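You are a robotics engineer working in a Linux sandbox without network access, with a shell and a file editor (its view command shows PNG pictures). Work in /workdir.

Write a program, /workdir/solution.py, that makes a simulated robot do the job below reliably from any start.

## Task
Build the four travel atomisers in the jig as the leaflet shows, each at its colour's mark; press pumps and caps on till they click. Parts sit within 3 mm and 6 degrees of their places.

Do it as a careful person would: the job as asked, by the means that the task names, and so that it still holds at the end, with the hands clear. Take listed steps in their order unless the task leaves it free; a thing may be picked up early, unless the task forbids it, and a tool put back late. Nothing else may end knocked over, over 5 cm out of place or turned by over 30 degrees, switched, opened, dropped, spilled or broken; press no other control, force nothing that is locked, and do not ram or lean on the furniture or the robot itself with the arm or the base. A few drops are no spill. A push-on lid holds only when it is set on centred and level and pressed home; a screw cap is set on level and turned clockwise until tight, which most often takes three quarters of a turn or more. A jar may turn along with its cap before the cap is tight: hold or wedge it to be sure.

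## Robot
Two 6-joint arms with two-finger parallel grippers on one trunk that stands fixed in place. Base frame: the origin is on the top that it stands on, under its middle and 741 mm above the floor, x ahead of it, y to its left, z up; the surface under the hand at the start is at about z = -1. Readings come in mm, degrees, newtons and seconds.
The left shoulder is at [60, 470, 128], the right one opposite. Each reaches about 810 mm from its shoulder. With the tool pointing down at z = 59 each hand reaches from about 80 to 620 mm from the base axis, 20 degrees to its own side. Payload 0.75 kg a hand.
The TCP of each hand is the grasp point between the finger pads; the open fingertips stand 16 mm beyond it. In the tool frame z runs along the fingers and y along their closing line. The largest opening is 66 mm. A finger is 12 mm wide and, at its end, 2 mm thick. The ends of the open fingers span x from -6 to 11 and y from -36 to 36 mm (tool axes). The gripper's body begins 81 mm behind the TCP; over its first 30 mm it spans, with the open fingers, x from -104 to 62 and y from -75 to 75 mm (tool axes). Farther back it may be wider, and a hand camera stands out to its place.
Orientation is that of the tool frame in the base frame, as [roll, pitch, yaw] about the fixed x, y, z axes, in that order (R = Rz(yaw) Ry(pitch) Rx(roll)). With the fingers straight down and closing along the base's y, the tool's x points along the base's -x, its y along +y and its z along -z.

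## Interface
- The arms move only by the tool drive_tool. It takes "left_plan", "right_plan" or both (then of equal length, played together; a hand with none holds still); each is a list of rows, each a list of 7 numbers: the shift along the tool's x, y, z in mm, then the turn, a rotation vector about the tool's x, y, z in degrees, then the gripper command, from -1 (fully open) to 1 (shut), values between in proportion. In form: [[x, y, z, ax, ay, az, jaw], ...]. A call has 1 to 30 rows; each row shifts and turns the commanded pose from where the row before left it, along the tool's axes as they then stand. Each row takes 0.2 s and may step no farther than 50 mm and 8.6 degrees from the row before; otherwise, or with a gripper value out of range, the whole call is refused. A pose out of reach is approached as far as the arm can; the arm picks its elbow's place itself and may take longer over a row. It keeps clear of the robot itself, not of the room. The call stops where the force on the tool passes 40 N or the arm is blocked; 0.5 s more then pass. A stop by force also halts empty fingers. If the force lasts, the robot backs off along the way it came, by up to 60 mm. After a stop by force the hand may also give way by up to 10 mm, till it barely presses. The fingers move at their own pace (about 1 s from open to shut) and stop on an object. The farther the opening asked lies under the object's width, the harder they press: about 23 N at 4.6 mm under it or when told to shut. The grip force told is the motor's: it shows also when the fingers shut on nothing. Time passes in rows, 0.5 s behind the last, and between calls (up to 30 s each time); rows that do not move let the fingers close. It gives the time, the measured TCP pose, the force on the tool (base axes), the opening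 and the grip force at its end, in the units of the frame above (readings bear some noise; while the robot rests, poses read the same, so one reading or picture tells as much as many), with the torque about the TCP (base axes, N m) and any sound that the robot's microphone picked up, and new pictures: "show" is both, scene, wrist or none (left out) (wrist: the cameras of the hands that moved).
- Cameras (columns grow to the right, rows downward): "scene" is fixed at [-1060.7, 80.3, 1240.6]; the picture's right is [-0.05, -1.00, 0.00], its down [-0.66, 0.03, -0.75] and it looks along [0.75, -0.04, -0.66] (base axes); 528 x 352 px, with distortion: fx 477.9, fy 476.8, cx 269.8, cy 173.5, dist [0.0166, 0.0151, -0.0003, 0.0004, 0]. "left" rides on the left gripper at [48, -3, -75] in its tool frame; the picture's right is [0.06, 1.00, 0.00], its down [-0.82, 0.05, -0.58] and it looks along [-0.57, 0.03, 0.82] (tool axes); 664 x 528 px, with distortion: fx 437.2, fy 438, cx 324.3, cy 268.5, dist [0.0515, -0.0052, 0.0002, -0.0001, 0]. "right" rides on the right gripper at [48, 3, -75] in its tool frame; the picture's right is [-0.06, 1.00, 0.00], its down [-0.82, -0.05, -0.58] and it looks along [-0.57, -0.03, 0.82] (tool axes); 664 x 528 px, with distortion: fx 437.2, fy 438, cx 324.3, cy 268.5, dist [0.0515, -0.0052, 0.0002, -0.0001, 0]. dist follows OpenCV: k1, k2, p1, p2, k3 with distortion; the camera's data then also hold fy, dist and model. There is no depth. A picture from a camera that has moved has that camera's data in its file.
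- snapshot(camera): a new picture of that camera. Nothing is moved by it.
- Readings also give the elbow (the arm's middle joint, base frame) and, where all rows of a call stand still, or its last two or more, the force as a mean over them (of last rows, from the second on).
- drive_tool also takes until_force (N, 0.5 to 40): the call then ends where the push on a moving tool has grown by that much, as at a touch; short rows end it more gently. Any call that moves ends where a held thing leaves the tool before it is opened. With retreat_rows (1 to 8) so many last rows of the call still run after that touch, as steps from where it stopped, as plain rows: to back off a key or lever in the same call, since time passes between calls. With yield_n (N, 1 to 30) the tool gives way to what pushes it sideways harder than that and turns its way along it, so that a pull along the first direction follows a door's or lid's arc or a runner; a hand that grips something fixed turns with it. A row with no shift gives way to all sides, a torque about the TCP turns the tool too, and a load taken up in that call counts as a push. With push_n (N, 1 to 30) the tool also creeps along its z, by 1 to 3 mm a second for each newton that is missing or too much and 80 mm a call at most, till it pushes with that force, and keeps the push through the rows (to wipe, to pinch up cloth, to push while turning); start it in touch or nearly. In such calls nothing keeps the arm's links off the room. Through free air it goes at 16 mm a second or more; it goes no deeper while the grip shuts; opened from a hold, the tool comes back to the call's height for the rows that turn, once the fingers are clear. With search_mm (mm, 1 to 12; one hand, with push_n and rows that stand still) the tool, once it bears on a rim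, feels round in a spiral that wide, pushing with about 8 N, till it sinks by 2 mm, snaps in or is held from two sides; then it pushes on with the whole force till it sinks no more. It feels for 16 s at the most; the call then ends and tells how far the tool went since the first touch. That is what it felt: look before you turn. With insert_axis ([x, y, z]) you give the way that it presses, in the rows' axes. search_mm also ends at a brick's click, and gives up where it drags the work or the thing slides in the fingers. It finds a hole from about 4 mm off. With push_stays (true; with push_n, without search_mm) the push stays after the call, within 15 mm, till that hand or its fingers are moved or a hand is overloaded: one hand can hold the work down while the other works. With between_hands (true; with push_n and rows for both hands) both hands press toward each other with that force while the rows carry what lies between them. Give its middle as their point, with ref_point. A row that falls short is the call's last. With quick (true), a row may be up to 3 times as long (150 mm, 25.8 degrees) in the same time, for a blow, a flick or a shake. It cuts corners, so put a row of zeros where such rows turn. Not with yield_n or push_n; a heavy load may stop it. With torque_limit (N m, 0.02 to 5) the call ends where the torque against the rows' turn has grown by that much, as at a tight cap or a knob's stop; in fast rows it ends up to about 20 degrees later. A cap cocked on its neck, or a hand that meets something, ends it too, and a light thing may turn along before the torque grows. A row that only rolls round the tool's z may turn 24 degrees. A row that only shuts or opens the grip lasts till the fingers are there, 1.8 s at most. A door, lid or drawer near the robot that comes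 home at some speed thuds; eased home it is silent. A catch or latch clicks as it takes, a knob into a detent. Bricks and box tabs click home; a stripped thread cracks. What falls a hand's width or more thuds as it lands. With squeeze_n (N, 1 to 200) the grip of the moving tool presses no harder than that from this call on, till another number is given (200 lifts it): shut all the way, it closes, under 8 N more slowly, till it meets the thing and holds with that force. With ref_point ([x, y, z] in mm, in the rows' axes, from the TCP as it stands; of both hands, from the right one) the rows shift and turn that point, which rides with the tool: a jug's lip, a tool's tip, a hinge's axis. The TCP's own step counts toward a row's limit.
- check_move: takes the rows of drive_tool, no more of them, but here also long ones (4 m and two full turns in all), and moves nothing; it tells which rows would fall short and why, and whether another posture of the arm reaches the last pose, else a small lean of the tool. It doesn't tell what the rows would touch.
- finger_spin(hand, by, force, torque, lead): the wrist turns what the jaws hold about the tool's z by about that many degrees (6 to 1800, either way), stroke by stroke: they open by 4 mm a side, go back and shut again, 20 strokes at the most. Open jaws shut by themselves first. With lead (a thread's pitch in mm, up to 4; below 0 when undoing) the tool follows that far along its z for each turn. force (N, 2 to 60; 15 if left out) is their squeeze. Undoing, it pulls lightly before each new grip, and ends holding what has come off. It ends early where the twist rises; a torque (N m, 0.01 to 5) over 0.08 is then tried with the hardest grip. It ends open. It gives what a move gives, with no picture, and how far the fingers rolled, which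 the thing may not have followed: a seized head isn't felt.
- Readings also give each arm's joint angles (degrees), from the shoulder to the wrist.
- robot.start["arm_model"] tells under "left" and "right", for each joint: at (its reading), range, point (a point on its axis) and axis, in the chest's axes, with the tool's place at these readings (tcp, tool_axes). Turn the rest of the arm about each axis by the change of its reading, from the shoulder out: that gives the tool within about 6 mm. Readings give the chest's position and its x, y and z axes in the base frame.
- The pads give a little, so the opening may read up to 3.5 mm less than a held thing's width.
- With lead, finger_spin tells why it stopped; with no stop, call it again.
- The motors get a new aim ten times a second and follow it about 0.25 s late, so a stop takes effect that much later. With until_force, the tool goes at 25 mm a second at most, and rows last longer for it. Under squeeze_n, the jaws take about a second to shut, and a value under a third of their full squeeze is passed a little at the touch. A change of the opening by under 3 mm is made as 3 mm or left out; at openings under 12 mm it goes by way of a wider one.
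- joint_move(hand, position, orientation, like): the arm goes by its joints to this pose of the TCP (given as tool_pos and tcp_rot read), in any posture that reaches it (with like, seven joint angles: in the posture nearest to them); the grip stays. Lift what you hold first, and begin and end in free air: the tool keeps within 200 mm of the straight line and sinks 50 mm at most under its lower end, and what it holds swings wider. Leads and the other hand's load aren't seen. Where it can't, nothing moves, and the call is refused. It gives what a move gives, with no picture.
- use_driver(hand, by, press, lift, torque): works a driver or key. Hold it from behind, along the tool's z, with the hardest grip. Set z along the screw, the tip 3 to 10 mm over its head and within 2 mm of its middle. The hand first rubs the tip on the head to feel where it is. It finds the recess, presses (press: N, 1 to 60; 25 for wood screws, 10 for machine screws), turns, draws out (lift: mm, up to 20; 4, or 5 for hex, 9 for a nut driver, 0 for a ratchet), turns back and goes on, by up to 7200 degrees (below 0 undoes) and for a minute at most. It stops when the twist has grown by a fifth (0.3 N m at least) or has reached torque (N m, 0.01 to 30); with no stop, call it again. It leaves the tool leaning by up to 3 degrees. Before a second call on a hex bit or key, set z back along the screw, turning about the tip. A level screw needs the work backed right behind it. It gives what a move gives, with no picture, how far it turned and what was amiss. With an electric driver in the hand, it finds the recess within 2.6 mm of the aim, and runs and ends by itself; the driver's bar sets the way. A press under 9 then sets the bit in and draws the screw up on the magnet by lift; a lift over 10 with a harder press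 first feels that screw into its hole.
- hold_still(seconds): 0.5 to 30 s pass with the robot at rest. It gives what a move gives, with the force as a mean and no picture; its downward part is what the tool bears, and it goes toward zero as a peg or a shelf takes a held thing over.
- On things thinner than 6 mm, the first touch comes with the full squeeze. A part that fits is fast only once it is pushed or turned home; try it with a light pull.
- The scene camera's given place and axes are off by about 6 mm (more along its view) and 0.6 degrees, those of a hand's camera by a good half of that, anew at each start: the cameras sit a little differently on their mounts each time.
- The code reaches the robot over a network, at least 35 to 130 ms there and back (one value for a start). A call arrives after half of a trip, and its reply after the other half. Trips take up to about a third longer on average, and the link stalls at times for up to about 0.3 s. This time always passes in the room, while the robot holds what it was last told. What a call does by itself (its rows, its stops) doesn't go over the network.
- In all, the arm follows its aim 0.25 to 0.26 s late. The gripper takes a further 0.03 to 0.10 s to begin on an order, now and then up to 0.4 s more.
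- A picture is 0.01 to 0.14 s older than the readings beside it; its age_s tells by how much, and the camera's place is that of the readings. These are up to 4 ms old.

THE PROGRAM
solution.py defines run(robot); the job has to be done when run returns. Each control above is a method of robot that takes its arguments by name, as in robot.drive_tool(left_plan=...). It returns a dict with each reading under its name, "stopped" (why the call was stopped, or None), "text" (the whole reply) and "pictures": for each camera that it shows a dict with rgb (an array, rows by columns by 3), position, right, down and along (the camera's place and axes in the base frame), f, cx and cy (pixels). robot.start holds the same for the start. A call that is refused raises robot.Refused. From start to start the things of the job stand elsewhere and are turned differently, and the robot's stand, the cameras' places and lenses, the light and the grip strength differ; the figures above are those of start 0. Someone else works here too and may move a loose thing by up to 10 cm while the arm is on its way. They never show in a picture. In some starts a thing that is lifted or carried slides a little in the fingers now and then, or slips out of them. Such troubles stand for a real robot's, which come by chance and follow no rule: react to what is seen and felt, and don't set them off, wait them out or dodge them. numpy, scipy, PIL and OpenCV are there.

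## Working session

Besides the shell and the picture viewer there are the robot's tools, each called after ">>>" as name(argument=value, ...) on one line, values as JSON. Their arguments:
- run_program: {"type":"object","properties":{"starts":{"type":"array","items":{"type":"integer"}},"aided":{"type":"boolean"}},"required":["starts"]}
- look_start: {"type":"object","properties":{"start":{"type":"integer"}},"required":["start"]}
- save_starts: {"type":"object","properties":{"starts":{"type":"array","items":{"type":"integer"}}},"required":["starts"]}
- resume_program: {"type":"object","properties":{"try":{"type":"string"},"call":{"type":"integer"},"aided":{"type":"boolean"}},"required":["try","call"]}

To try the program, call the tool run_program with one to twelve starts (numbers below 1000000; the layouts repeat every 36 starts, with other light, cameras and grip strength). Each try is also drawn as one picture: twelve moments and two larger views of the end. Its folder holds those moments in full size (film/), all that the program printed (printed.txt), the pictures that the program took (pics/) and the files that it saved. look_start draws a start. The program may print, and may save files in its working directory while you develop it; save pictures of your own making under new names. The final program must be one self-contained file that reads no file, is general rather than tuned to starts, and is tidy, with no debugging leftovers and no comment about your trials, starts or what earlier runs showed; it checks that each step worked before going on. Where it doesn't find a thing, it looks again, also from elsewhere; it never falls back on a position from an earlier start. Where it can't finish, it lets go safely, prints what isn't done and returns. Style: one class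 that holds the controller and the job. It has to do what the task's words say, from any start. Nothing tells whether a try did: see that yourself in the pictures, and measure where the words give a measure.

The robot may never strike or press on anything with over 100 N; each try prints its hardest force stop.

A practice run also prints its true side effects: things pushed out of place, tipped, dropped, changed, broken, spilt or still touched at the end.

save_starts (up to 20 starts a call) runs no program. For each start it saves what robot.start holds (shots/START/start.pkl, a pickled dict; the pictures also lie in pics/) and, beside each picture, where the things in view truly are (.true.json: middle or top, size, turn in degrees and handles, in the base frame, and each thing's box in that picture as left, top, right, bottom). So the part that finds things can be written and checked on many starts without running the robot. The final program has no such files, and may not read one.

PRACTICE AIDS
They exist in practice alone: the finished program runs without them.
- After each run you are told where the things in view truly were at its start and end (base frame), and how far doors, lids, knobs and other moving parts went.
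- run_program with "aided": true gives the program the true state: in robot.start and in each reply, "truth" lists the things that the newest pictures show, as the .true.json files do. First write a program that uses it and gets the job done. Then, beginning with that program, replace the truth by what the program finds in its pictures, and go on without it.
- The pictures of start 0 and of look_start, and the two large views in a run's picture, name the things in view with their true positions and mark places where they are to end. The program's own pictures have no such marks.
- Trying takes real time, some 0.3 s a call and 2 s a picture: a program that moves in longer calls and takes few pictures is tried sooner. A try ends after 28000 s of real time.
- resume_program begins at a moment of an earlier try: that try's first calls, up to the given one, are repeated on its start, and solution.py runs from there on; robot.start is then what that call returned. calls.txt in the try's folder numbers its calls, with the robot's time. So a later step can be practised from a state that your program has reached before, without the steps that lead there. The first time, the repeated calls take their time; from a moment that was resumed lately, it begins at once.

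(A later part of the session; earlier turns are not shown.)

```bash
cd /workdir && wc -l dev/job.py && sed -n 1,420p dev/job.py
```

```text
1768 dev/job.py
"""Builds four travel atomisers in their jig: shells, vials, pumps, caps.

Lengths are in mm, angles in degrees, poses are 4x4 matrices in the base frame.
"""
from functools import lru_cache
from itertools import islice, product
from types import SimpleNamespace as Record

import cv2
import numpy as np
from numpy.linalg import inv, norm
from scipy.spatial.transform import Rotation

# ------------------------------------------------------------------ geometry


def shift(x=0.0, y=0.0, z=0.0):
    pose = np.eye(4)
    pose[:3, 3] = x, y, z
    return pose


def turn(x=0.0, y=0.0, z=0.0):
    pose = np.eye(4)
    pose[:3, :3] = cv2.Rodrigues(np.radians([x, y, z], dtype=float))[0]
    return pose


def to_pose(vector):
    pose = turn(*vector[3:])
    pose[:3, 3] = vector[:3]
    return pose


def to_vector(pose):
    return np.concatenate([pose[:3, 3], np.degrees(cv2.Rodrigues(pose[:3, :3])[0].ravel())])


def apply(pose, points):
    return np.asarray(points, float) @ pose[:3, :3].T + pose[:3, 3]


def unit(vectors):
    return vectors / np.maximum(norm(vectors, axis=-1, keepdims=True), 1e-12)


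def bearing(vector):
    return np.degrees(np.arctan2(vector[1], vector[0]))


def grid(*axes):
    return np.stack(np.meshgrid(*axes, indexing="ij"), -1).reshape(-1, len(axes)).astype(float)


def blend(start, end, share):
    step = to_vector(inv(start) @ end)
    return start @ to_pose(step * share)


def box(pose, half):
    return Record(inverse=inv(pose), half=np.array(half, float), round=False)


def cylinder(pose, low, high, radius):
    return Record(inverse=inv(pose @ shift(z=(low + high) / 2)),
                  half=np.array([radius, radius, (high - low) / 2]), round=True)


def placed(solids, pose):
    return [Record(inverse=solid.inverse @ inv(pose), half=solid.half, round=solid.round) for solid in solids]


def distance_to(solids, points):
    """Signed distance of each point from the nearest of these boxes and cylinders."""
    inverses = np.array([solid.inverse for solid in solids])
    local = np.abs(inverses[:, :3, :3] @ points.T + inverses[:, :3, 3:])
    rounds = np.array([solid.round for solid in solids])
    local[rounds, 0] = np.hypot(local[rounds, 0], local[rounds, 1])
    local[rounds, 1] = 0
    excess = local - np.array([solid.half for solid in solids])[..., None]
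    return (norm(np.maximum(excess, 0), axis=1) + np.minimum(excess.max(1), 0)).min(0)


def hidden_by(solid, eye, points, margin=0.0):
    """Which points the solid, grown by the margin, hides from the eye."""
    start, half = apply(solid.inverse, eye), solid.half + margin
    ray = apply(solid.inverse, points) - start + 1e-9
    a, b = (-half - start) / ray, (half - start) / ray
    enter, leave = np.minimum(a, b).max(-1), np.maximum(a, b).min(-1)
    if solid.round:
        square = (ray[..., :2] ** 2).sum(-1)
        nearest = -(ray[..., :2] @ start[:2]) / square
        spread = nearest ** 2 - (start[:2] @ start[:2] - half[0] ** 2) / square
        spread = np.sqrt(np.maximum(spread, 0))
        enter, leave = np.maximum(enter, nearest - spread), np.minimum(leave, nearest + spread)
    return np.maximum(enter, 0) < np.minimum(leave, 1)


# ----------------------------------------------------------------- the robot

SIDE = {"left": -1, "right": 1}
OTHER = {"left": "right", "right": "left"}
UPPER_ARM, FOREARM, HAND_LENGTH = (59.55, 300.0), 300.0, 199.7
JOINT_LOW = np.array([-150, -100, 46, -110, 18, -171])
JOINT_HIGH = np.array([150, 66, 168, 110, 120, 171])
PAD_X, FINGERTIP, FULL_OPENING = 2.5, 16.0, 66.0
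STIFFNESS = np.radians([130, 265, 227, 20, 37, 20])
PINCH = np.array([PAD_X, 0.0, 12.0])
PARKED = np.array([-10.0, -30, 110, 0, 95, 0])
DOWN = turn(y=180)


def shoulder(hand):
    return np.array([60.0, -470.0 * SIDE[hand], 128.0])


def arm_frames(hand, joints):
    """The poses of the elbow and of the tool."""
    side = SIDE[hand]
    elbow = (shift(*shoulder(hand)) @ turn(z=side * joints[0]) @ turn(y=joints[1])
             @ shift(UPPER_ARM[0], 0, UPPER_ARM[1]) @ turn(y=joints[2]))
    tool = (elbow @ shift(z=FOREARM) @ turn(z=side * joints[3]) @ turn(y=joints[4])
            @ turn(z=side * joints[5]) @ shift(z=HAND_LENGTH))
    return elbow, tool


def forward(hand, joints):
    return arm_frames(hand, joints)[1]


def inverse(hand, tool):
    """Elbow-up joint angles for a tool pose; a stretched arm where it is out of reach."""
    side = SIDE[hand]
    wrist = apply(tool, [0, 0, -HAND_LENGTH]) - shoulder(hand)
    upper, span, crank = norm(UPPER_ARM), norm(wrist), bearing(UPPER_ARM[::-1])
    bend, rise = np.degrees(np.arccos(np.clip([
        (span ** 2 - upper ** 2 - FOREARM ** 2) / (2 * upper * FOREARM),
        (span ** 2 + upper ** 2 - FOREARM ** 2) / (2 * upper * span)], -1, 1)))
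    lift = bearing([wrist[2], norm(wrist[:2])]) - rise - crank
    rest = (turn(z=bearing(wrist)) @ turn(y=lift + bend + crank)).T @ tool
    return np.array([side * bearing(wrist), lift, bend + crank, side * bearing(rest[:2, 2]),
                     np.degrees(np.arccos(np.clip(rest[2, 2], -1, 1))),
                     side * bearing([-rest[2, 0], rest[2, 1]])])


def gravity_load(joints):
    """Roughly the torque of the arm's own weight on each joint, N m."""
    lift, fore, roll, pitch = np.radians([joints[1], joints[1] + joints[2], joints[3], joints[4]])
    hand = 0.7 * (np.sin(fore) * np.cos(pitch) + np.cos(fore) * np.sin(pitch) * np.cos(roll))
    elbow = 3.55 * np.sin(fore) + hand
    return np.array([0, 6.3 * np.sin(lift + 0.2) + elbow, elbow,
                     -0.7 * np.sin(fore) * np.sin(pitch) * np.sin(roll),
                     0.7 * (np.cos(fore) * np.sin(pitch) + np.sin(fore) * np.cos(pitch) * np.cos(roll)), 0])


def sag(joints):
    """How far the soft joints rest from their command under the arm's weight."""
    return np.array([0, 0.28, 0, 0, -0.08, 0]) + np.array([0, 0.15, 0.115, 0.9, 0.57, 0]) * gravity_load(joints)


def friction(joints):
    """How far a moving joint trails its command."""
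    load = np.abs(gravity_load(joints))
    return np.array([0.18, 0.57, 0.14, 0.17, 0.27, 0.17]) + np.array([0, 0.085, 0.1, 0, 0, 0]) * load


def within_limits(joints):
    lift, fore = np.radians([joints[1], joints[1] + joints[2]])
    wrist_radius = UPPER_ARM[0] * np.cos(lift) + UPPER_ARM[1] * np.sin(lift) + FOREARM * np.sin(fore)
    return wrist_radius > 100 and (joints > JOINT_LOW).all() and (joints < JOINT_HIGH).all()


def raised(hand, joints, height):
    """The posture with the tool higher by so much, leaning outward where the reach asks for it."""
    tool, waist = forward(hand, joints), turn(z=SIDE[hand] * joints[0])
    for lean in range(0, 40, 4):
        above = waist @ turn(y=-lean) @ waist.T @ tool
        above[:3, 3] = tool[:3, 3] + [0, 0, height]
        if within_limits(inverse(hand, above)):
            return inverse(hand, above)
    return joints


@lru_cache(maxsize=None)
def hand_balls(opening):
    """Balls (x, y, z, radius) that cover the hand, in the tool's frame."""
    balls = [(52, 0, -83, 18), (35, 0, -98, 18), (-86, -10, -117, 31), (-86, 10, -117, 31), (-52, 0, -120, 28),
             (0, 0, -125, 44), (0, 0, -165, 42), (0, 0, -200, 44)]
    balls += [(x, y, -88, 20) for x, y in grid([-11, 11], np.linspace(-60, 60, 6))]
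    for back in (1, 5, 10, 16, 24, 34, 46, 60, 74):
        radius, width = 1 + 0.127 * back, 6 + 0.32 * back
        balls += [(PAD_X + x * (width - radius), y * (opening / 2 + 0.07 * back + radius), FINGERTIP - back, radius)
                  for x, y in grid([-1, 0, 1], [-1, 1])]
    return np.array(balls, float)


def camera_mount(hand):
    return shift(48.2, 2.6 * SIDE[hand], -74.9) @ turn(z=3.4 * SIDE[hand]) @ turn(y=-35.1) @ turn(z=90)


# ------------------------------------------------------------------ the work

COLOURS = ("pink", "gold", "teal", "purple")
TINTS = {"vial": "glass", "pump": "black"}
HUES = {"pink": 340, "gold": 42, "teal": 177, "purple": 272, "glass": 195}
HOLE_Y = np.array([81.0, 27.0, -27.0, -81.0])
HOLE_RADIUS, HOLE_DEPTH, JIG_HEIGHT = 13.8, 15.0, 21.0
MARK_X, MARK_Z, MARK_HALF = -21.0, 1.1, (4.0, 15.0)
JIG_X, JIG_HALF = -2.0, (26.0, 112.0, 10.0)
LEAFLET_LEAN = turn(y=32.5)
MAP_X, MAP_Y, MAP_CELL = np.arange(-80, 760, 4), np.arange(-620, 620, 4), 4.0


def rectangle(x, y, z, half, spacing):
    """Points round a level rectangle and their outward normals."""
    points, normals = [], []
    for axis in (0, 1):
        count = max(3, int(2 * half[1 - axis] / spacing))
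        along = np.linspace(-1, 1, count) * (half[1 - axis] - 1.5)
        for sign in (-1, 1):
            normal = sign * np.eye(3)[axis]
            points.append([x, y, z] + normal * half[axis] + np.outer(along, np.eye(3)[1 - axis]))
            normals.append(np.tile(normal, (count, 1)))
    return np.vstack(points), np.vstack(normals)


def ring(count):
    angle = np.arange(count) * 2 * np.pi / count
    return np.stack([np.cos(angle), np.sin(angle), 0 * angle], -1)


def jig_edges(eye):
    """The jig's clean edges as seen from the eye: points and directions to their brighter side."""
    points, normals = [], []
    for y in HOLE_Y:
        mark, outward = rectangle(MARK_X, y, MARK_Z, MARK_HALF, 2.5)
        points.append(mark)
        normals.append(-outward)
    for edge, outward in [([0, y, 0] + HOLE_RADIUS * ring(36), ring(36)) for y in HOLE_Y] + [
            rectangle(JIG_X, 0, 0, JIG_HALF, 4)]:
        far_side = (unit(eye - edge) * outward).sum(1) < -0.08
        points.append(edge[far_side])
        normals.append(outward[far_side])
    return np.vstack(points), np.vstack(normals)


def turned_shape(sections, rims):
    """A part made of cylinders (low, high, radius) along z, with sharp rims (height, radius)."""
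    circles = [(ring(int(3.2 * radius) + 4), height, radius) for height, radius in rims]
    return Record(sections=sections, length=sections[-1][1], radius=max(section[2] for section in sections),
                  solids=[cylinder(np.eye(4), *section) for section in sections],
                  points=np.vstack([radius * circle + [0, 0, height] for circle, height, radius in circles]),
                  tangents=np.vstack([np.cross([0, 0, 1], circle) for circle, _, _ in circles]))


def block_shape(length, width, height):
    half = np.array([length, width, height]) / 2
    points, tangents = [], []
    for axis in range(3):
        edges = grid(*[np.arange(2 - size, size - 1, 4) if each == axis else [-size, size]
                       for each, size in enumerate(half)])
        points.append(edges + [0, 0, half[2]])
        tangents.append(np.tile(np.eye(3)[axis], (len(edges), 1)))
    return Record(sections=[], length=height, solids=[box(shift(z=half[2]), half)],
                  points=np.vstack(points), tangents=np.vstack(tangents))


def leaflet_shape():
    """The leaflet's board, from the middle of its lower edge, and the prop behind it."""
    edges = [rectangle(0, 157, 0, (210, 157), 8), rectangle(-127, 65, 0, (69, 14), 8)]
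    face = LEAFLET_LEAN[:3, [1, 2, 0]]
    return Record(sections=[], solids=[box(LEAFLET_LEAN @ shift(3, 0, 157), (3, 210, 157)),
                                       box(shift(150, 0, 80), (45, 190, 80))],
                  points=np.vstack([points for points, _ in edges]) @ face.T,
                  tangents=np.vstack([np.cross(normals, [0, 0, 1]) for _, normals in edges]) @ face.T)


def outline(shape, eye):
    """The edges and contours of a shape that show from the eye: points and tangents."""
    points, tangents = [shape.points], [shape.tangents]
    for low, high, radius in shape.sections:
        if norm(eye[:2]) > 1.5 * radius:
            heights = np.arange(low + 1.5, high - 1, 2.0 / max(norm(unit(eye)[:2]), 0.2))
            for side in (-1, 1):
                angle = np.radians(bearing(eye)) + side * np.arccos(radius / norm(eye[:2]))
                points.append(grid([radius * np.cos(angle)], [radius * np.sin(angle)], heights))
                tangents.append(grid([0], [0], np.ones(len(heights))))
    points, tangents = np.vstack(points), np.vstack(tangents)
    shown = ~np.any([hidden_by(solid, eye, points + 0.5 * unit(eye - points), -0.35) for solid in shape.solids], 0)
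    return points[shown], tangents[shown]


SHAPES = {
    "shell": turned_shape([(0.6, 49.8, 12.88), (49.8, 57, 10.75)],
                          [(0.8, 12.88), (49.6, 12.88), (50, 10.75), (57.4, 10.6), (56.9, 9)]),
    "vial": turned_shape([(0, 61, 8.47), (61, 69.5, 6.15)],
                         [(0.8, 8.4), (0.8, 8.4), (17.3, 8.55), (30.35, 8.55), (43.4, 8.55), (54.4, 8.65),
                          (59.4, 8.7), (62.5, 6.25), (70, 6.2), (69.4, 3.9)]),
    "pump": turned_shape([(0, 46, 1.2), (46, 54.5, 2.8), (54.5, 63.5, 9.05), (63.5, 77.6, 5.3)],
                         [(54.55, 9.1), (64.25, 8.1), (64.3, 5.37), (77.9, 4.66)]),
    "cap": turned_shape([(0, 42.8, 13), (42.8, 44, 11.87)], [(0, 13), (0, 11.6), (41.35, 13), (44.05, 11.87)]),
    "vial rack": block_shape(190, 48, 28),
    "pump rack": block_shape(190, 52, 60),
    "leaflet": leaflet_shape(),
}


KINDS = ("shell", "vial", "pump", "cap")
# grip: height of the pinch over the part's foot; width: there; seat: height of the foot over the hole's floor;
# depth: from where it enters to its seat; proud: how far it rests above the seat until it is pressed;
# body: the section that has the part's colour; match: the share of its outline that a picture must confirm.
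BUILD = {
    "shell": Record(grip=37, width=26, seat=0, depth=16, proud=0, body=0, match=0.55, clear=0.7),
    "vial": Record(grip=60, width=17, seat=3, depth=55, proud=0, body=0, match=0.5, clear=0.74),
    "pump": Record(grip=72.5, width=11, seat=12, depth=61, proud=2, body=3, match=0.55, clear=0.76),
    "cap": Record(grip=30, width=26, seat=50, depth=40, proud=2, body=0, match=0.55, clear=0.78),
}
RACK_SLOTS, RACK_FLOOR = (-72, -24, 24, 72), {"vial": 5, "pump": 6}
LEANS = (-130, -110, -90, -70, -55, -45, -32, -15, 0, 10, 18, 25, 32, 45, 55, 70, 90, 110, 130)
SPREAD = 14


def place_at(pose, depth=0, hosts=(), hole=None, slot=None):
    """Where a part rests: how deep it sits there, the parts under it, the jig's hole or the rack's slot."""
    return Record(pose=pose, depth=depth, hosts=hosts, hole=hole, slot=slot)


def slant(pose):
    return np.degrees(np.arccos(np.clip(pose[2, 2], -1, 1)))


def lying(pose):
    return 45 < slant(pose) < 135


def middle_of(part, pose):
    return apply(pose, [0, 0, SHAPES[part.kind].length / 2])


def on_table(point):
    return -120 < point[0] < 680 and abs(point[1]) < 620


def coloured(view, rgb, colour, saturation):
    """1 where these pixels of a picture have the colour, fading to 0."""
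    hue, strength, value = cv2.split(cv2.cvtColor(rgb.astype(np.float32), cv2.COLOR_RGB2HSV))
    if colour == "black":
        return np.clip((0.62 - value / view.light) / 0.14, 0, 1) * (strength < 0.4)
    if colour == "glass":
        strength = 3.5 * strength
    off = 180 - np.abs(180 - np.abs(hue - HUES[colour]))
    return (np.clip((32 - off) / 8, 0, 1) * np.clip((strength - saturation) / 0.1 + 0.5, 0, 1)
            * np.clip((strength * value - 6) / 6, 0, 1))


def sample(image, pixels):
    shape = pixels.shape[:-1]
    pixels = np.clip(pixels, -9, 9999).astype(np.float32).reshape(-1, shape[-1], 2)
    return cv2.remap(image, pixels, None, cv2.INTER_LINEAR).reshape(shape + image.shape[2:])


Setback = RuntimeError


class AtomiserBuilder:
    """The controller of both arms and the job."""

    def __init__(self, robot):
        self.robot = robot
        self.reading = robot.start
        self.sent = {hand: self.read_pose(hand) for hand in SIDE}
        self.adrift = set()
        self.jaw = {hand: FULL_OPENING for hand in SIDE}
        self.errors = {hand: np.zeros(18) for hand in SIDE}
        self.drift = {hand: np.zeros(6) for hand in SIDE}
        self.white = {}
        self.heard = ""
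        self.jig = None
        self.marks = []
        self.jig_sightings = []
        self.table = -5.0
        self.views = []
        self.parts = [Record(kind=kind, colour=TINTS.get(kind, colour), slot=slot if kind in RACK_FLOOR else None,
                             pose=None, depth=0, sure=False, done=False, misses=0)
                      for kind in KINDS for colour, slot in zip(COLOURS, RACK_SLOTS)]
        self.stacks = [[] for _ in HOLE_Y]
        self.fixtures = {}
        self.load = {hand: None for hand in SIDE}
        self.active = None
        self.random = np.random.default_rng(0)

    # ---------------------------------------------------------- kinematics

    def read_pose(self, hand):
        pose = shift(*self.reading[hand + "_tool_pos"])
        pose[:3, :3] = Rotation.from_euler("xyz", self.reading[hand + "_tcp_rot"], degrees=True).as_matrix()
        return pose

    def joints(self, hand):
        return inverse(hand, self.read_pose(hand))

    def opening(self, hand):
        return self.reading[hand + "_grip_width"]

    def tool(self, hand, joints=None):
        """Where the tool truly is at these joint readings."""
        return forward(hand, self.true_joints(hand, self.joints(hand) if joints is None else joints))

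    def true_joints(self, hand, joints):
        return joints + self.errors[hand][:6] + self.errors[hand][6:12] * gravity_load(joints)

    def joints_for(self, hand, tool):
        """The joint readings at which the tool truly has this pose."""
        joints, errors = inverse(hand, tool), self.errors[hand]
        return joints - errors[:6] - errors[6:12] * gravity_load(joints - errors[:6])

    def mount(self, hand):
        return camera_mount(hand) @ to_pose(self.errors[hand][12:])

    def camera(self, view):
```

```bash
cd /workdir && sed -n 420,860p dev/job.py
```

```text
    def camera(self, view):
        return self.tool(view.hand, view.joints) @ self.mount(view.hand)

    # -------------------------------------------------------------- motion

    def drive(self, hand, poses, **options):
        """Sends commanded poses as rows; tells whether they ran without a stop."""
        jaw = float(1 - 2 * self.jaw[hand] / FULL_OPENING)
        for first in range(0, len(poses), 30):
            path = [self.sent[hand], *poses[first:first + 30]]
            rows = [[*to_vector(inv(a) @ b).tolist(), jaw] for a, b in zip(path, path[1:])]
            self.reading = self.robot.drive_tool(**{hand + "_plan": rows}, **options)
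            self.sent[hand] = path[-1]
            self.heard += self.reading["text"]
            astray = norm(self.read_pose(hand)[:3, 3] - self.sent[hand][:3, 3]) > 70
            stopped = self.reading["stopped"] or "out of reach" in self.reading["text"] or astray
            if stopped or hand in self.adrift:
                self.synchronise(hand)
            if self.load[hand] and not self.holding(hand, self.load[hand].part.kind):
                raise Setback("the %s has slipped out of the fingers" % self.load[hand].part.kind)
            if stopped:
                return False
        return True

    def drive_joints(self, hand, waypoints, step=35.0, rest=0):
        """Moves the command through joint angles, no more than step mm a row."""
        poses, start = [], inverse(hand, self.sent[hand])
        for end in waypoints:
            count = 1
            while True:
                path = [forward(hand, joints) for joints in np.linspace(start, end, count + 1)]
                steps = np.array([to_vector(inv(a) @ b) for a, b in zip(path, path[1:])])
                excess = max(norm(steps[:, :3], axis=1).max() / step, norm(steps[:, 3:], axis=1).max() / 8.3)
                if excess <= 1:
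                    break
                count = max(count + 1, int(count * excess))
            poses += path[1:]
            start = end
        return self.drive(hand, poses + poses[-1:] * rest)

    def synchronise(self, hand):
        """Makes the robot's commanded pose a known one, where the arm now rests."""
        pose = self.sent[hand] = forward(hand, self.neutral(hand, self.joints(hand)))
        try:
            self.reading = self.robot.joint_move(
                hand=hand, position=pose[:3, 3].tolist(),
                orientation=Rotation.from_matrix(pose[:3, :3]).as_euler("xyz", degrees=True).tolist(),
                like=list(self.reading[hand + "_joint angles"]))
            self.adrift.discard(hand)
        except self.robot.Refused:
            self.adrift.add(hand)

    def neutral(self, hand, joints):
        """The command that just bears the arm's weight at these joint angles."""
        return joints - sag(joints) - self.drift[hand]

    def lead(self, hand, start, end, share=1.0):
        """The command that brings the joints from start to end against their friction."""
        return self.neutral(hand, end) + share * friction(end) * np.clip((end - start) / 0.04, -1, 1)

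    def glide(self, hand, tool, step=10.0):
        """Moves the tool along a straight line."""
        start = self.tool(hand)
        change = to_vector(inv(start) @ tool)
        count = int(max(norm(change[:3]) / step, norm(change[3:]) / 6)) + 1
        path = [self.joints_for(hand, blend(start, tool, share)) for share in np.linspace(0, 1, count + 1)]
        if self.drive_joints(hand, [self.lead(hand, a, b, 0.85) for a, b in zip(path, path[1:])], 45):
            way = np.sign(path[-1] - path[-2])
            self.learn_drift(hand, way * (way * (path[-1] - path[0]) > 0.8) * np.eye(6)[1])

    def learn_drift(self, hand, way):
        """Notes how far the joints that have just moved this way rest from where they were expected."""
        joints = self.joints(hand)
        surplus = joints - inverse(hand, self.sent[hand]) - sag(joints) + way * friction(joints) - self.drift[hand]
        self.drift[hand] = np.clip(self.drift[hand] + 0.35 * np.abs(way) * np.clip(surplus, -0.4, 0.4), -0.8, 0.8)

    def set_jaws(self, hand, opening):
        self.jaw[hand] = opening
        self.drive(hand, [self.sent[hand]] * 3)

    def joint_step(self, hand, point, goal):
        """The change of waist, shoulder and wrist pitch that brings a point of the tool to the goal,
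        and how far each of these moves it."""
        joints, now = self.joints(hand), apply(self.tool(hand), point)
        slopes = self.slopes(hand, joints, point)
        step = np.zeros(6)
        step[[0, 1, 4]] = np.linalg.solve(slopes[:, [0, 1, 4]], goal - now)
        return step, np.abs(step) * norm(slopes, axis=0)

    def slopes(self, hand, joints, point):
        """How a point of the tool moves with each joint, mm a degree."""
        places = np.array([apply(self.tool(hand, joints + 0.1 * change), point) for change in np.eye(7, 6)])
        return (places[:6] - places[6]).T / 0.1

    def nudge(self, hand, step):
        """Turns some joints a little and leaves the rest to stick; learns how the command drifts."""
        before, way = self.joints(hand), np.sign(step)
        command = self.neutral(hand, before + step) + friction(before) * np.where(way, way, [0, 0.4, 0, 0, 0, 0])
        if self.drive_joints(hand, [command]):
            change = self.joints(hand) - before
            moved = np.abs(change) > [0.06, 0.1, 0.15, 0.12, 0.15, 0.2]
            self.drift[hand] -= ~moved * way * [0.035, 0.15, 0, 0, 0.07, 0]
            self.learn_drift(hand, moved * np.sign(change))

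    def align(self, hand, point, goal, tolerance):
        """Brings a point of the tool to where turning the shoulder alone will lower it on to the goal."""
        for attempt in range(12):
            step, lengths = self.joint_step(hand, point, goal)
            if attempt and norm(lengths[[0, 4]]) < tolerance * (1 + attempt / 10):
                break
            self.nudge(hand, step * (lengths > 0.6 * tolerance) * [1, 0, 0, 0, 1, 0])

    def rise(self, hand, point, height):
        """Lifts a point of the tool by the shoulder alone till it is above that height."""
        for _ in range(6):
            if apply(self.tool(hand), point)[2] < height:
                self.nudge(hand, np.eye(6)[1] * -0.25)

    def sink(self, hand, point, height, depth=0.0):
        """Lowers a point of the tool by the shoulder alone to that height, and so much deeper unless something
        bears it; gives how far it falls short."""
        drift, stuck = self.drift[hand].copy(), 0
        gap = lowest = apply(self.tool(hand), point)[2] - height + depth
        while gap > 1 and stuck < (5 if gap > depth + 3 else 3):
            rate = -self.slopes(hand, self.joints(hand), point)[2, 1]
            self.nudge(hand, np.eye(6)[1] * np.clip(gap / rate, 0.15 * (1 + stuck), 0.45))
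            gap = apply(self.tool(hand), point)[2] - height + depth
            stuck, lowest = 0 if gap < lowest - 0.7 else stuck + 1, min(gap, lowest)
        if stuck:
            self.drift[hand] = drift
        return gap

    # ---------------------------------------------------- keeping clear

    def obstacles(self, without=(), guesses=True):
        """Solids for all that is known on the table, and for the room that what isn't found yet may take."""
        solids = [cylinder(shift(), -20, 42, 54), cylinder(shift(), 42, 140, 45), cylinder(shift(), 140, 900, 32)]
        for hand in SIDE:
            base = shift(*shoulder(hand)[:2])
            solids += [cylinder(base, -20, 70, 80), cylinder(base, 70, 150, 104)]
        for name, pose in self.fixtures.items():
            solids += placed(SHAPES[name].solids, pose)
        for part in self.parts:
            if part.pose is not None and not any(part is other for other in without):
                solids += placed(SHAPES[part.kind].solids, part.pose)
        if self.jig is not None:
            solids.append(box(self.jig @ shift(JIG_X, 0, -9), JIG_HALF))
            solids.append(box(self.jig @ shift(JIG_X, 0, -17), (24, 132, 4)))
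        if guesses and "leaflet" not in self.fixtures:
            solids += [box(shift(720, 0, 0), (300, 450, 270)), box(shift(650, 0, 0), (300, 450, 150))]
        return solids

    def clearance(self, hand, postures, solids, opening=FULL_OPENING, load=None):
        """The room between the solids and the forearm, hand and load, for each posture."""
        balls = hand_balls(round(opening))
        if load is not None:
            balls = np.vstack([balls] + [[*apply(load.held, [0, 0, height]), radius]
                                         for low, high, radius in SHAPES[load.part.kind].sections
                                         for height in np.linspace(low + radius / 2, high - radius / 2, 4)])
        centres = []
        for joints in postures:
            elbow, tool = arm_frames(hand, self.true_joints(hand, joints))
            centres += [apply(tool, balls[:, :3]), elbow[:3, 3] + np.outer(np.arange(0, 300, 50), elbow[:3, 2])]
        radii = np.append(balls[:, 3], np.full(6, 42))
        return (distance_to(solids, np.vstack(centres)).reshape(len(postures), -1) - radii).min(1)

    def route(self, hand, start, end):
        """Joint waypoints from start to end with the most room round the hand."""
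        solids, load, opening = self.obstacles(), self.load[hand], max(self.opening(hand), self.jaw[hand])
        unseen = [box(shift(z=self.table + (25 if self.missing() else -10)), (2000, 2000, 50))]
        ends = np.array([forward(hand, joints)[:2, 3] for joints in (start, end)])

        def shortfall(waypoints):
            path = np.vstack([np.linspace(a, b, int(np.abs((b - a) / [2, 2, 2, 4, 4, 8]).max()) + 2)
                              for a, b in zip([start] + waypoints, waypoints)])
            away = norm(np.array([forward(hand, joints)[:2, 3] for joints in path])[:, None] - ends, axis=-1)
            lacks = []
            for things, climb in [(solids, 0.15), (unseen, 1.0)]:
                room = self.clearance(hand, path, things, opening, load)
                lacks.append(np.minimum((room[[0, -1]] - 3 + climb * away).min(1), 25) - room)
            return np.max(lacks)

        def by_way_of(first, hubs, last):
            return ([raised(hand, start, first)] if first > 0 else []) + hubs + (
                [raised(hand, end, last)] if last > 0 else []) + [end]

        def candidates():
            for first, last in [(0, 0), (40, 0), (0, 40), (40, 40), (90, 0), (0, 90), (90, 90), (140, 140)]:
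                yield by_way_of(first, [], last)
            for _ in range(60):
                share, radius, height, first, last = self.random.uniform([0, 170, 190, -40, -40], [1, 400, 330, 120, 120])
                between = start + share * (end - start)
                between[0] = min(between[0], self.random.uniform(45, 110))
                hub = inverse(hand, shift(*shoulder(hand)[:2]) @ turn(z=SIDE[hand] * between[0])
                              @ shift(radius, 0, height) @ turn(y=-10) @ DOWN @ turn(z=SIDE[hand] * between[5]))
                yield by_way_of(first, [hub], last)

        tried = []
        for waypoints in candidates():
            tried.append((shortfall(waypoints), waypoints))
            if tried[-1][0] <= 0:
                break
        lack, waypoints = min(tried, key=lambda each: each[0])
        if lack > 18:
            raise Setback("the %s arm finds no free way" % hand)
        return waypoints

    def travel(self, hand, joints):
        """Brings the arm to a posture through free air, with the other arm out of the way."""
        if self.active == OTHER[hand]:
            self.park(self.active)
        self.active = hand
        for _ in range(3):
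            for waypoint in self.route(hand, self.joints(hand), joints):
                start = self.joints(hand)
                path = [self.lead(hand, start, start + share * (waypoint - start), 0.8) for share in (0.02, 1)]
                if not self.drive_joints(hand, path):
                    break
            else:
                return
        raise Setback("the %s arm is blocked" % hand)

    def park(self, hand):
        self.travel(hand, PARKED)
        self.active = None

    def loose(self):
        """The parts that no hand holds."""
        return [part for part in self.parts if not any(load and load.part is part for load in self.load.values())]

    def vantages(self, hand, point, distance, lowest):
        """Postures, in random order, from which the hand's camera has the point in clear view."""
        solids = self.obstacles()
        screens = [solid for solid in solids if distance_to([solid], point[None])[0] > 3]
        for _ in range(2500):
            rotation = (turn(z=self.random.uniform(-180, 180)) @ turn(y=self.random.uniform(-40, 30))
                        @ turn(x=self.random.normal() * 10) @ DOWN)
            eye = point - apply(rotation @ turn(y=-18), [0, 0, distance * self.random.uniform(0.9, 1.1)])
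            tool = shift(*(eye - apply(rotation, camera_mount(hand)[:3, 3]))) @ rotation
            joints = self.joints_for(hand, tool)
            if (within_limits(joints) and tool[2, 3] > self.table + lowest
                    and self.clearance(hand, [joints], solids)[0] > 22
                    and not any(hidden_by(solid, eye, point[None], 2)[0] for solid in screens)):
                yield Record(hand=hand, joints=joints, sight=unit(point - eye))

    def look_at(self, point, distance, hands=SIDE, lowest=120, cost=None):
        """Goes to the handiest vantage of a point and takes a picture; None where there is no vantage."""
        point = np.array(point, float)

        def effort(vantage):
            change = np.abs((vantage.joints - self.joints(vantage.hand)) * [1, 1, 1, 0.7, 0.7, 0.5]).max()
            return (change + 60 * (vantage.hand != self.active)) / 100 + (cost(vantage) if cost else 0)

        options = [each for hand in hands for each in islice(self.vantages(hand, point, distance, lowest), 60)]
        if not options:
            return None
        best = min(options, key=effort)
        self.jaw[best.hand] = FULL_OPENING
        self.travel(best.hand, best.joints)
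        return self.look(best.hand)

    # -------------------------------------------------------------- seeing

    def look(self, hand):
        """Takes a picture with the hand at rest."""
        self.drive(hand, [self.sent[hand]] * 2, show="wrist")
        pictures = self.reading.get("pictures") or self.robot.snapshot(camera=hand)["pictures"]
        return self.make_view(hand, pictures[hand])

    def make_view(self, hand, picture):
        view = Record(hand=hand, joints=self.joints(hand), opening=self.opening(hand),
                      focal=np.array([picture["f"], picture.get("fy", picture["f"])]),
                      centre=np.array([picture["cx"], picture["cy"]]),
                      distortion=np.array(picture.get("dist", np.zeros(5)), float))
        raw = np.asarray(picture["rgb"])
        view.free = self.finger_mask(view, raw.shape[:2])
        if hand not in self.white:
            pixels = raw[view.free > 0][::7].astype(float) + 1
            pixels = pixels[(pixels.max(1) < 250) & (pixels.min(1) > 50)]
            self.white[hand] = np.median(pixels / pixels.mean(1, keepdims=True), 0)
        view.rgb = cv2.transform(raw, np.diag(self.white[hand].min() / self.white[hand]))
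        view.light = np.median(view.rgb[view.free > 0][::9].max(1))
        return view

    def finger_mask(self, view, shape):
        """255 where the fingers leave the picture free."""
        mask = np.full(shape, 255, np.uint8)
        calibrated = any(seen.view.hand == view.hand for seen in self.jig_sightings)
        margin = 1.2 if calibrated else 5.0
        blade = np.vstack([grid([-3 - margin, 8 + margin], [-margin, 2 + margin], [16.5 + margin]),
                           grid([-22 - margin, 24 + margin], [4.5 - margin, 24 + margin], [-48])])
        root = grid([-22 - margin, 25.5 + margin], [4.5 - margin, 26], [-48, -60])
        for side in (-1, 1):
            for corners in (blade, root):
                corners = (corners + [0, view.opening / 2, 0]) * [1, side, 1]
                pixels = self.project(view, apply(inv(self.mount(view.hand)), corners))
                cv2.fillConvexPoly(mask, cv2.convexHull(np.clip(pixels, -9999, 9999).astype(np.int32)), 0)
        mask[:2] = mask[-2:] = mask[:, :2] = mask[:, -2:] = 0
        return mask

    @staticmethod
    def project(view, points):
        """Pixels of points given in the camera's frame."""
        flat = points[..., :2] / np.maximum(points[..., 2:], 1.0)
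        square = np.minimum((flat ** 2).sum(-1, keepdims=True), 1.2)
        return flat * (1 + view.distortion[0] * square + view.distortion[1] * square ** 2) * view.focal + view.centre

    def on_plane(self, view, pixels, height):
        """Where the rays of these pixels meet a level plane."""
        bent = (np.asarray(pixels, float) - view.centre) / view.focal
        flat = bent
        for _ in range(3):
            square = (flat ** 2).sum(-1, keepdims=True)
            flat = bent / (1 + view.distortion[0] * square + view.distortion[1] * square ** 2)
        camera = self.camera(view)
        rays = np.concatenate([flat, np.ones_like(square)], -1) @ camera[:3, :3].T
        return camera[:3, 3] + rays * (height - camera[2, 3]) / np.minimum(rays[..., 2:], -0.05)

    @staticmethod
    def colour_mask(view, colour, saturation=0.3):
        """1 where the picture has the colour, fading to 0."""
        return coloured(view, cv2.GaussianBlur(view.rgb.astype(np.float32), (0, 0), 0.9), colour, saturation)

    def match_edges(self, view, image, seen_from, points, tangents, reach, signed):
        """Seeks the picture's edge across each model point: its pixel, normal and strength."""
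        pixels = self.project(view, apply(seen_from, points))
        along = unit(self.project(view, apply(seen_from, points + 0.1 * tangents)) - pixels)
        normals = np.stack([along[:, 1], -along[:, 0]], -1)
        offsets = np.arange(-reach - 1.5, reach + 1.6, 0.5)
        line = pixels[:, None] + offsets[:, None] * normals[:, None]
        profile = sample(image, line)
        slope = profile[:, 4:] - profile[:, :-4]
        slope = slope if signed else norm(slope, axis=-1)
        offsets = offsets[3:-3]
        before, peak, after = slope[:, :-2], slope[:, 1:-1], slope[:, 2:]
        merit = np.where((peak >= before) & (peak > after), peak, 0) / (1 + (offsets / reach) ** 2)
        best = np.arange(len(points)), merit.argmax(1)
        bend = np.minimum(before[best] - 2 * peak[best] + after[best], -1e-6)
        found = offsets[best[1]] + np.clip(0.25 * (before[best] - after[best]) / bend, -0.5, 0.5)
        strength = merit[best] * (sample(view.free, line).min(1) == 255)
        return pixels + found[:, None] * normals, normals, strength

    def edge_equations(self, view, seen_from, points, pixels, normals):
        """Misfit of model points across their edges, and its slope by the model's own shift and turn."""
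        local = apply(seen_from, points)
        misfit = ((self.project(view, local) - pixels) * normals).sum(1)
        pull = np.column_stack([normals, -(normals * local[:, :2]).sum(1) / local[:, 2]])
        pull = (pull * view.focal[0] / local[:, 2:]) @ seen_from[:3, :3]
        return misfit, np.hstack([pull, np.radians(np.cross(points, pull))])

    def fit(self, shape, pose, views, pivot, doubt, screens=(), held=False):
        """Fits a shape's pose to pictures; returns it and the share of its outline that agrees.

        doubt bounds the shift and turn along the pivot's axes. With held, poses are in the tool's frame.
        """
        doubt = np.array(doubt, float) + 0.01
        offset = inv(pivot) @ pose
        cameras = [self.mount(view.hand) if held else self.camera(view) for view in views]
        images = [cv2.GaussianBlur(view.rgb.astype(np.float32), (0, 0), 0.8) for view in views]

        def shown(view, camera, change):
            now = pivot @ to_pose(change) @ offset
            points, tangents = outline(shape, (inv(now) @ camera)[:3, 3])
            clear = sample(view.free, self.project(view, apply(inv(camera) @ now, points))) == 255
            for solid in screens:
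                clear &= ~hidden_by(solid, camera[:3, 3], apply(now, points), -0.3)
            return apply(offset, points[clear]), tangents[clear] @ offset[:3, :3].T

        def refine(change):
            prior, agreeing = np.diag((2 / doubt) ** 2), []
            for reach in (7, 5, 3, 2, 2):
                matches = []
                for view, camera, image in zip(views, cameras, images):
                    points, tangents = shown(view, camera, change)
                    if len(points) > 12:
                        seen_from = inv(camera) @ pivot
                        matches.append((view, seen_from, points, *self.match_edges(
                            view, image, seen_from @ to_pose(change), points, tangents, reach, False)))
                if not matches:
                    return pose, 0.0
                for _ in range(2):
                    information, pull, agreeing = prior, prior @ change, []
                    for view, seen_from, points, pixels, across, strength in matches:
                        misfit, slope = self.edge_equations(view, seen_from @ to_pose(change), points, pixels, across)
                        weight = np.clip((strength - 4) / 16, 0, 1) / (1 + (3 * misfit / reach) ** 2)
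                        information = information + slope.T * weight @ slope
                        pull = pull + slope.T @ (weight * misfit)
                        agreeing.append((strength > 7) & (np.abs(misfit) < 1.2))
                    change = change - np.linalg.solve(information, pull)
            return pivot @ to_pose(change) @ offset, np.concatenate(agreeing).mean()

        points, tangents = shown(views[-1], cameras[-1], np.zeros(6))
        starts = self.likely_changes(views[-1], inv(cameras[-1]) @ pivot, points, tangents, doubt)
        return max((refine(change) for change in starts), key=lambda result: result[1])

    def likely_changes(self, view, seen_from, points, tangents, doubt):
        """Tries a grid of shifts and turns of an outline; gives the few that meet the most contrast."""
        if len(points) < 12:
            return [np.zeros(6)]
        points, tangents = points[::len(points) // 90 + 1], tangents[::len(points) // 90 + 1]
        pixels = self.project(view, apply(seen_from, points))
        across = unit(self.project(view, apply(seen_from, points + 0.1 * tangents)) - pixels)[:, ::-1] * [1, -1]
        rate = np.sqrt((self.edge_equations(view, seen_from, points, pixels, across)[1] ** 2).mean(0)) + 1e-6
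        step = 2.0
        while np.prod(2 * np.floor(doubt * rate / step) + 1) > 3000:
            step *= 1.15
        changes = grid(*[np.arange(-count, count + 1) for count in np.floor(doubt * rate / step)]) * step / rate
        turns = Rotation.from_rotvec(changes[:, 3:], degrees=True).as_matrix()
        pixels = self.project(view, apply(seen_from, points @ turns.transpose(0, 2, 1) + changes[:, None, :3]))
        image = cv2.GaussianBlur(view.rgb.astype(np.float32), (0, 0), 1.0)
        contrast = norm(sample(image, pixels + step * across) - sample(image, pixels - step * across), axis=-1)
        scores = np.where(sample(view.free, pixels) == 255, contrast / (contrast + 25), 0.3).mean(1)
        likely = []
        while len(likely) < 3 and scores.max() > 0:
            likely.append(changes[scores.argmax()])
            scores[norm(pixels - pixels[scores.argmax()], axis=-1).mean(1) < 2.5 * step] = 0
        return likely

    # ------------------------------------------------- jig and calibration

    def jig_contrast(self, view, pose, moves):
        """How well the picture shows the jig's edges for each shift of this pose."""
        seen_from = inv(self.camera(view)) @ pose
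        points, normals = jig_edges(inv(seen_from)[:3, 3])
        weight = np.where(points[::2, 2] > 0, 1.0, 0.4)
        light = np.log(cv2.GaussianBlur(view.rgb.max(2).astype(np.float32), (0, 0), 1.2) + 10)
        bright, dark = (self.project(view, apply(seen_from, (points + side * normals)[::2] + moves[:, None]))
                        for side in (1.8, -1.8))
        free = np.minimum(sample(view.free, bright), sample(view.free, dark)) == 255
        return (np.clip(sample(light, bright) - sample(light, dark), -0.3, 0.3) * free) @ weight / (0.3 * weight.sum())

    def spot_jig(self, view):
        """The best guess at the jig in this picture, starting from any of its marks: (score, pose)."""
        best = 0.0, None
        moves = grid([-2, 0, 2], [-2, 0, 2], [0])
        for colour in COLOURS:
            mask = (self.colour_mask(view, colour, 0.18) > 0.5) & (view.free > 0)
            for contour in cv2.findContours(mask.astype(np.uint8), cv2.RETR_EXTERNAL, cv2.CHAIN_APPROX_SIMPLE)[0]:
                if cv2.contourArea(contour) < 60:
                    continue
                for height in self.table + np.array([8, 20, 32]):
```

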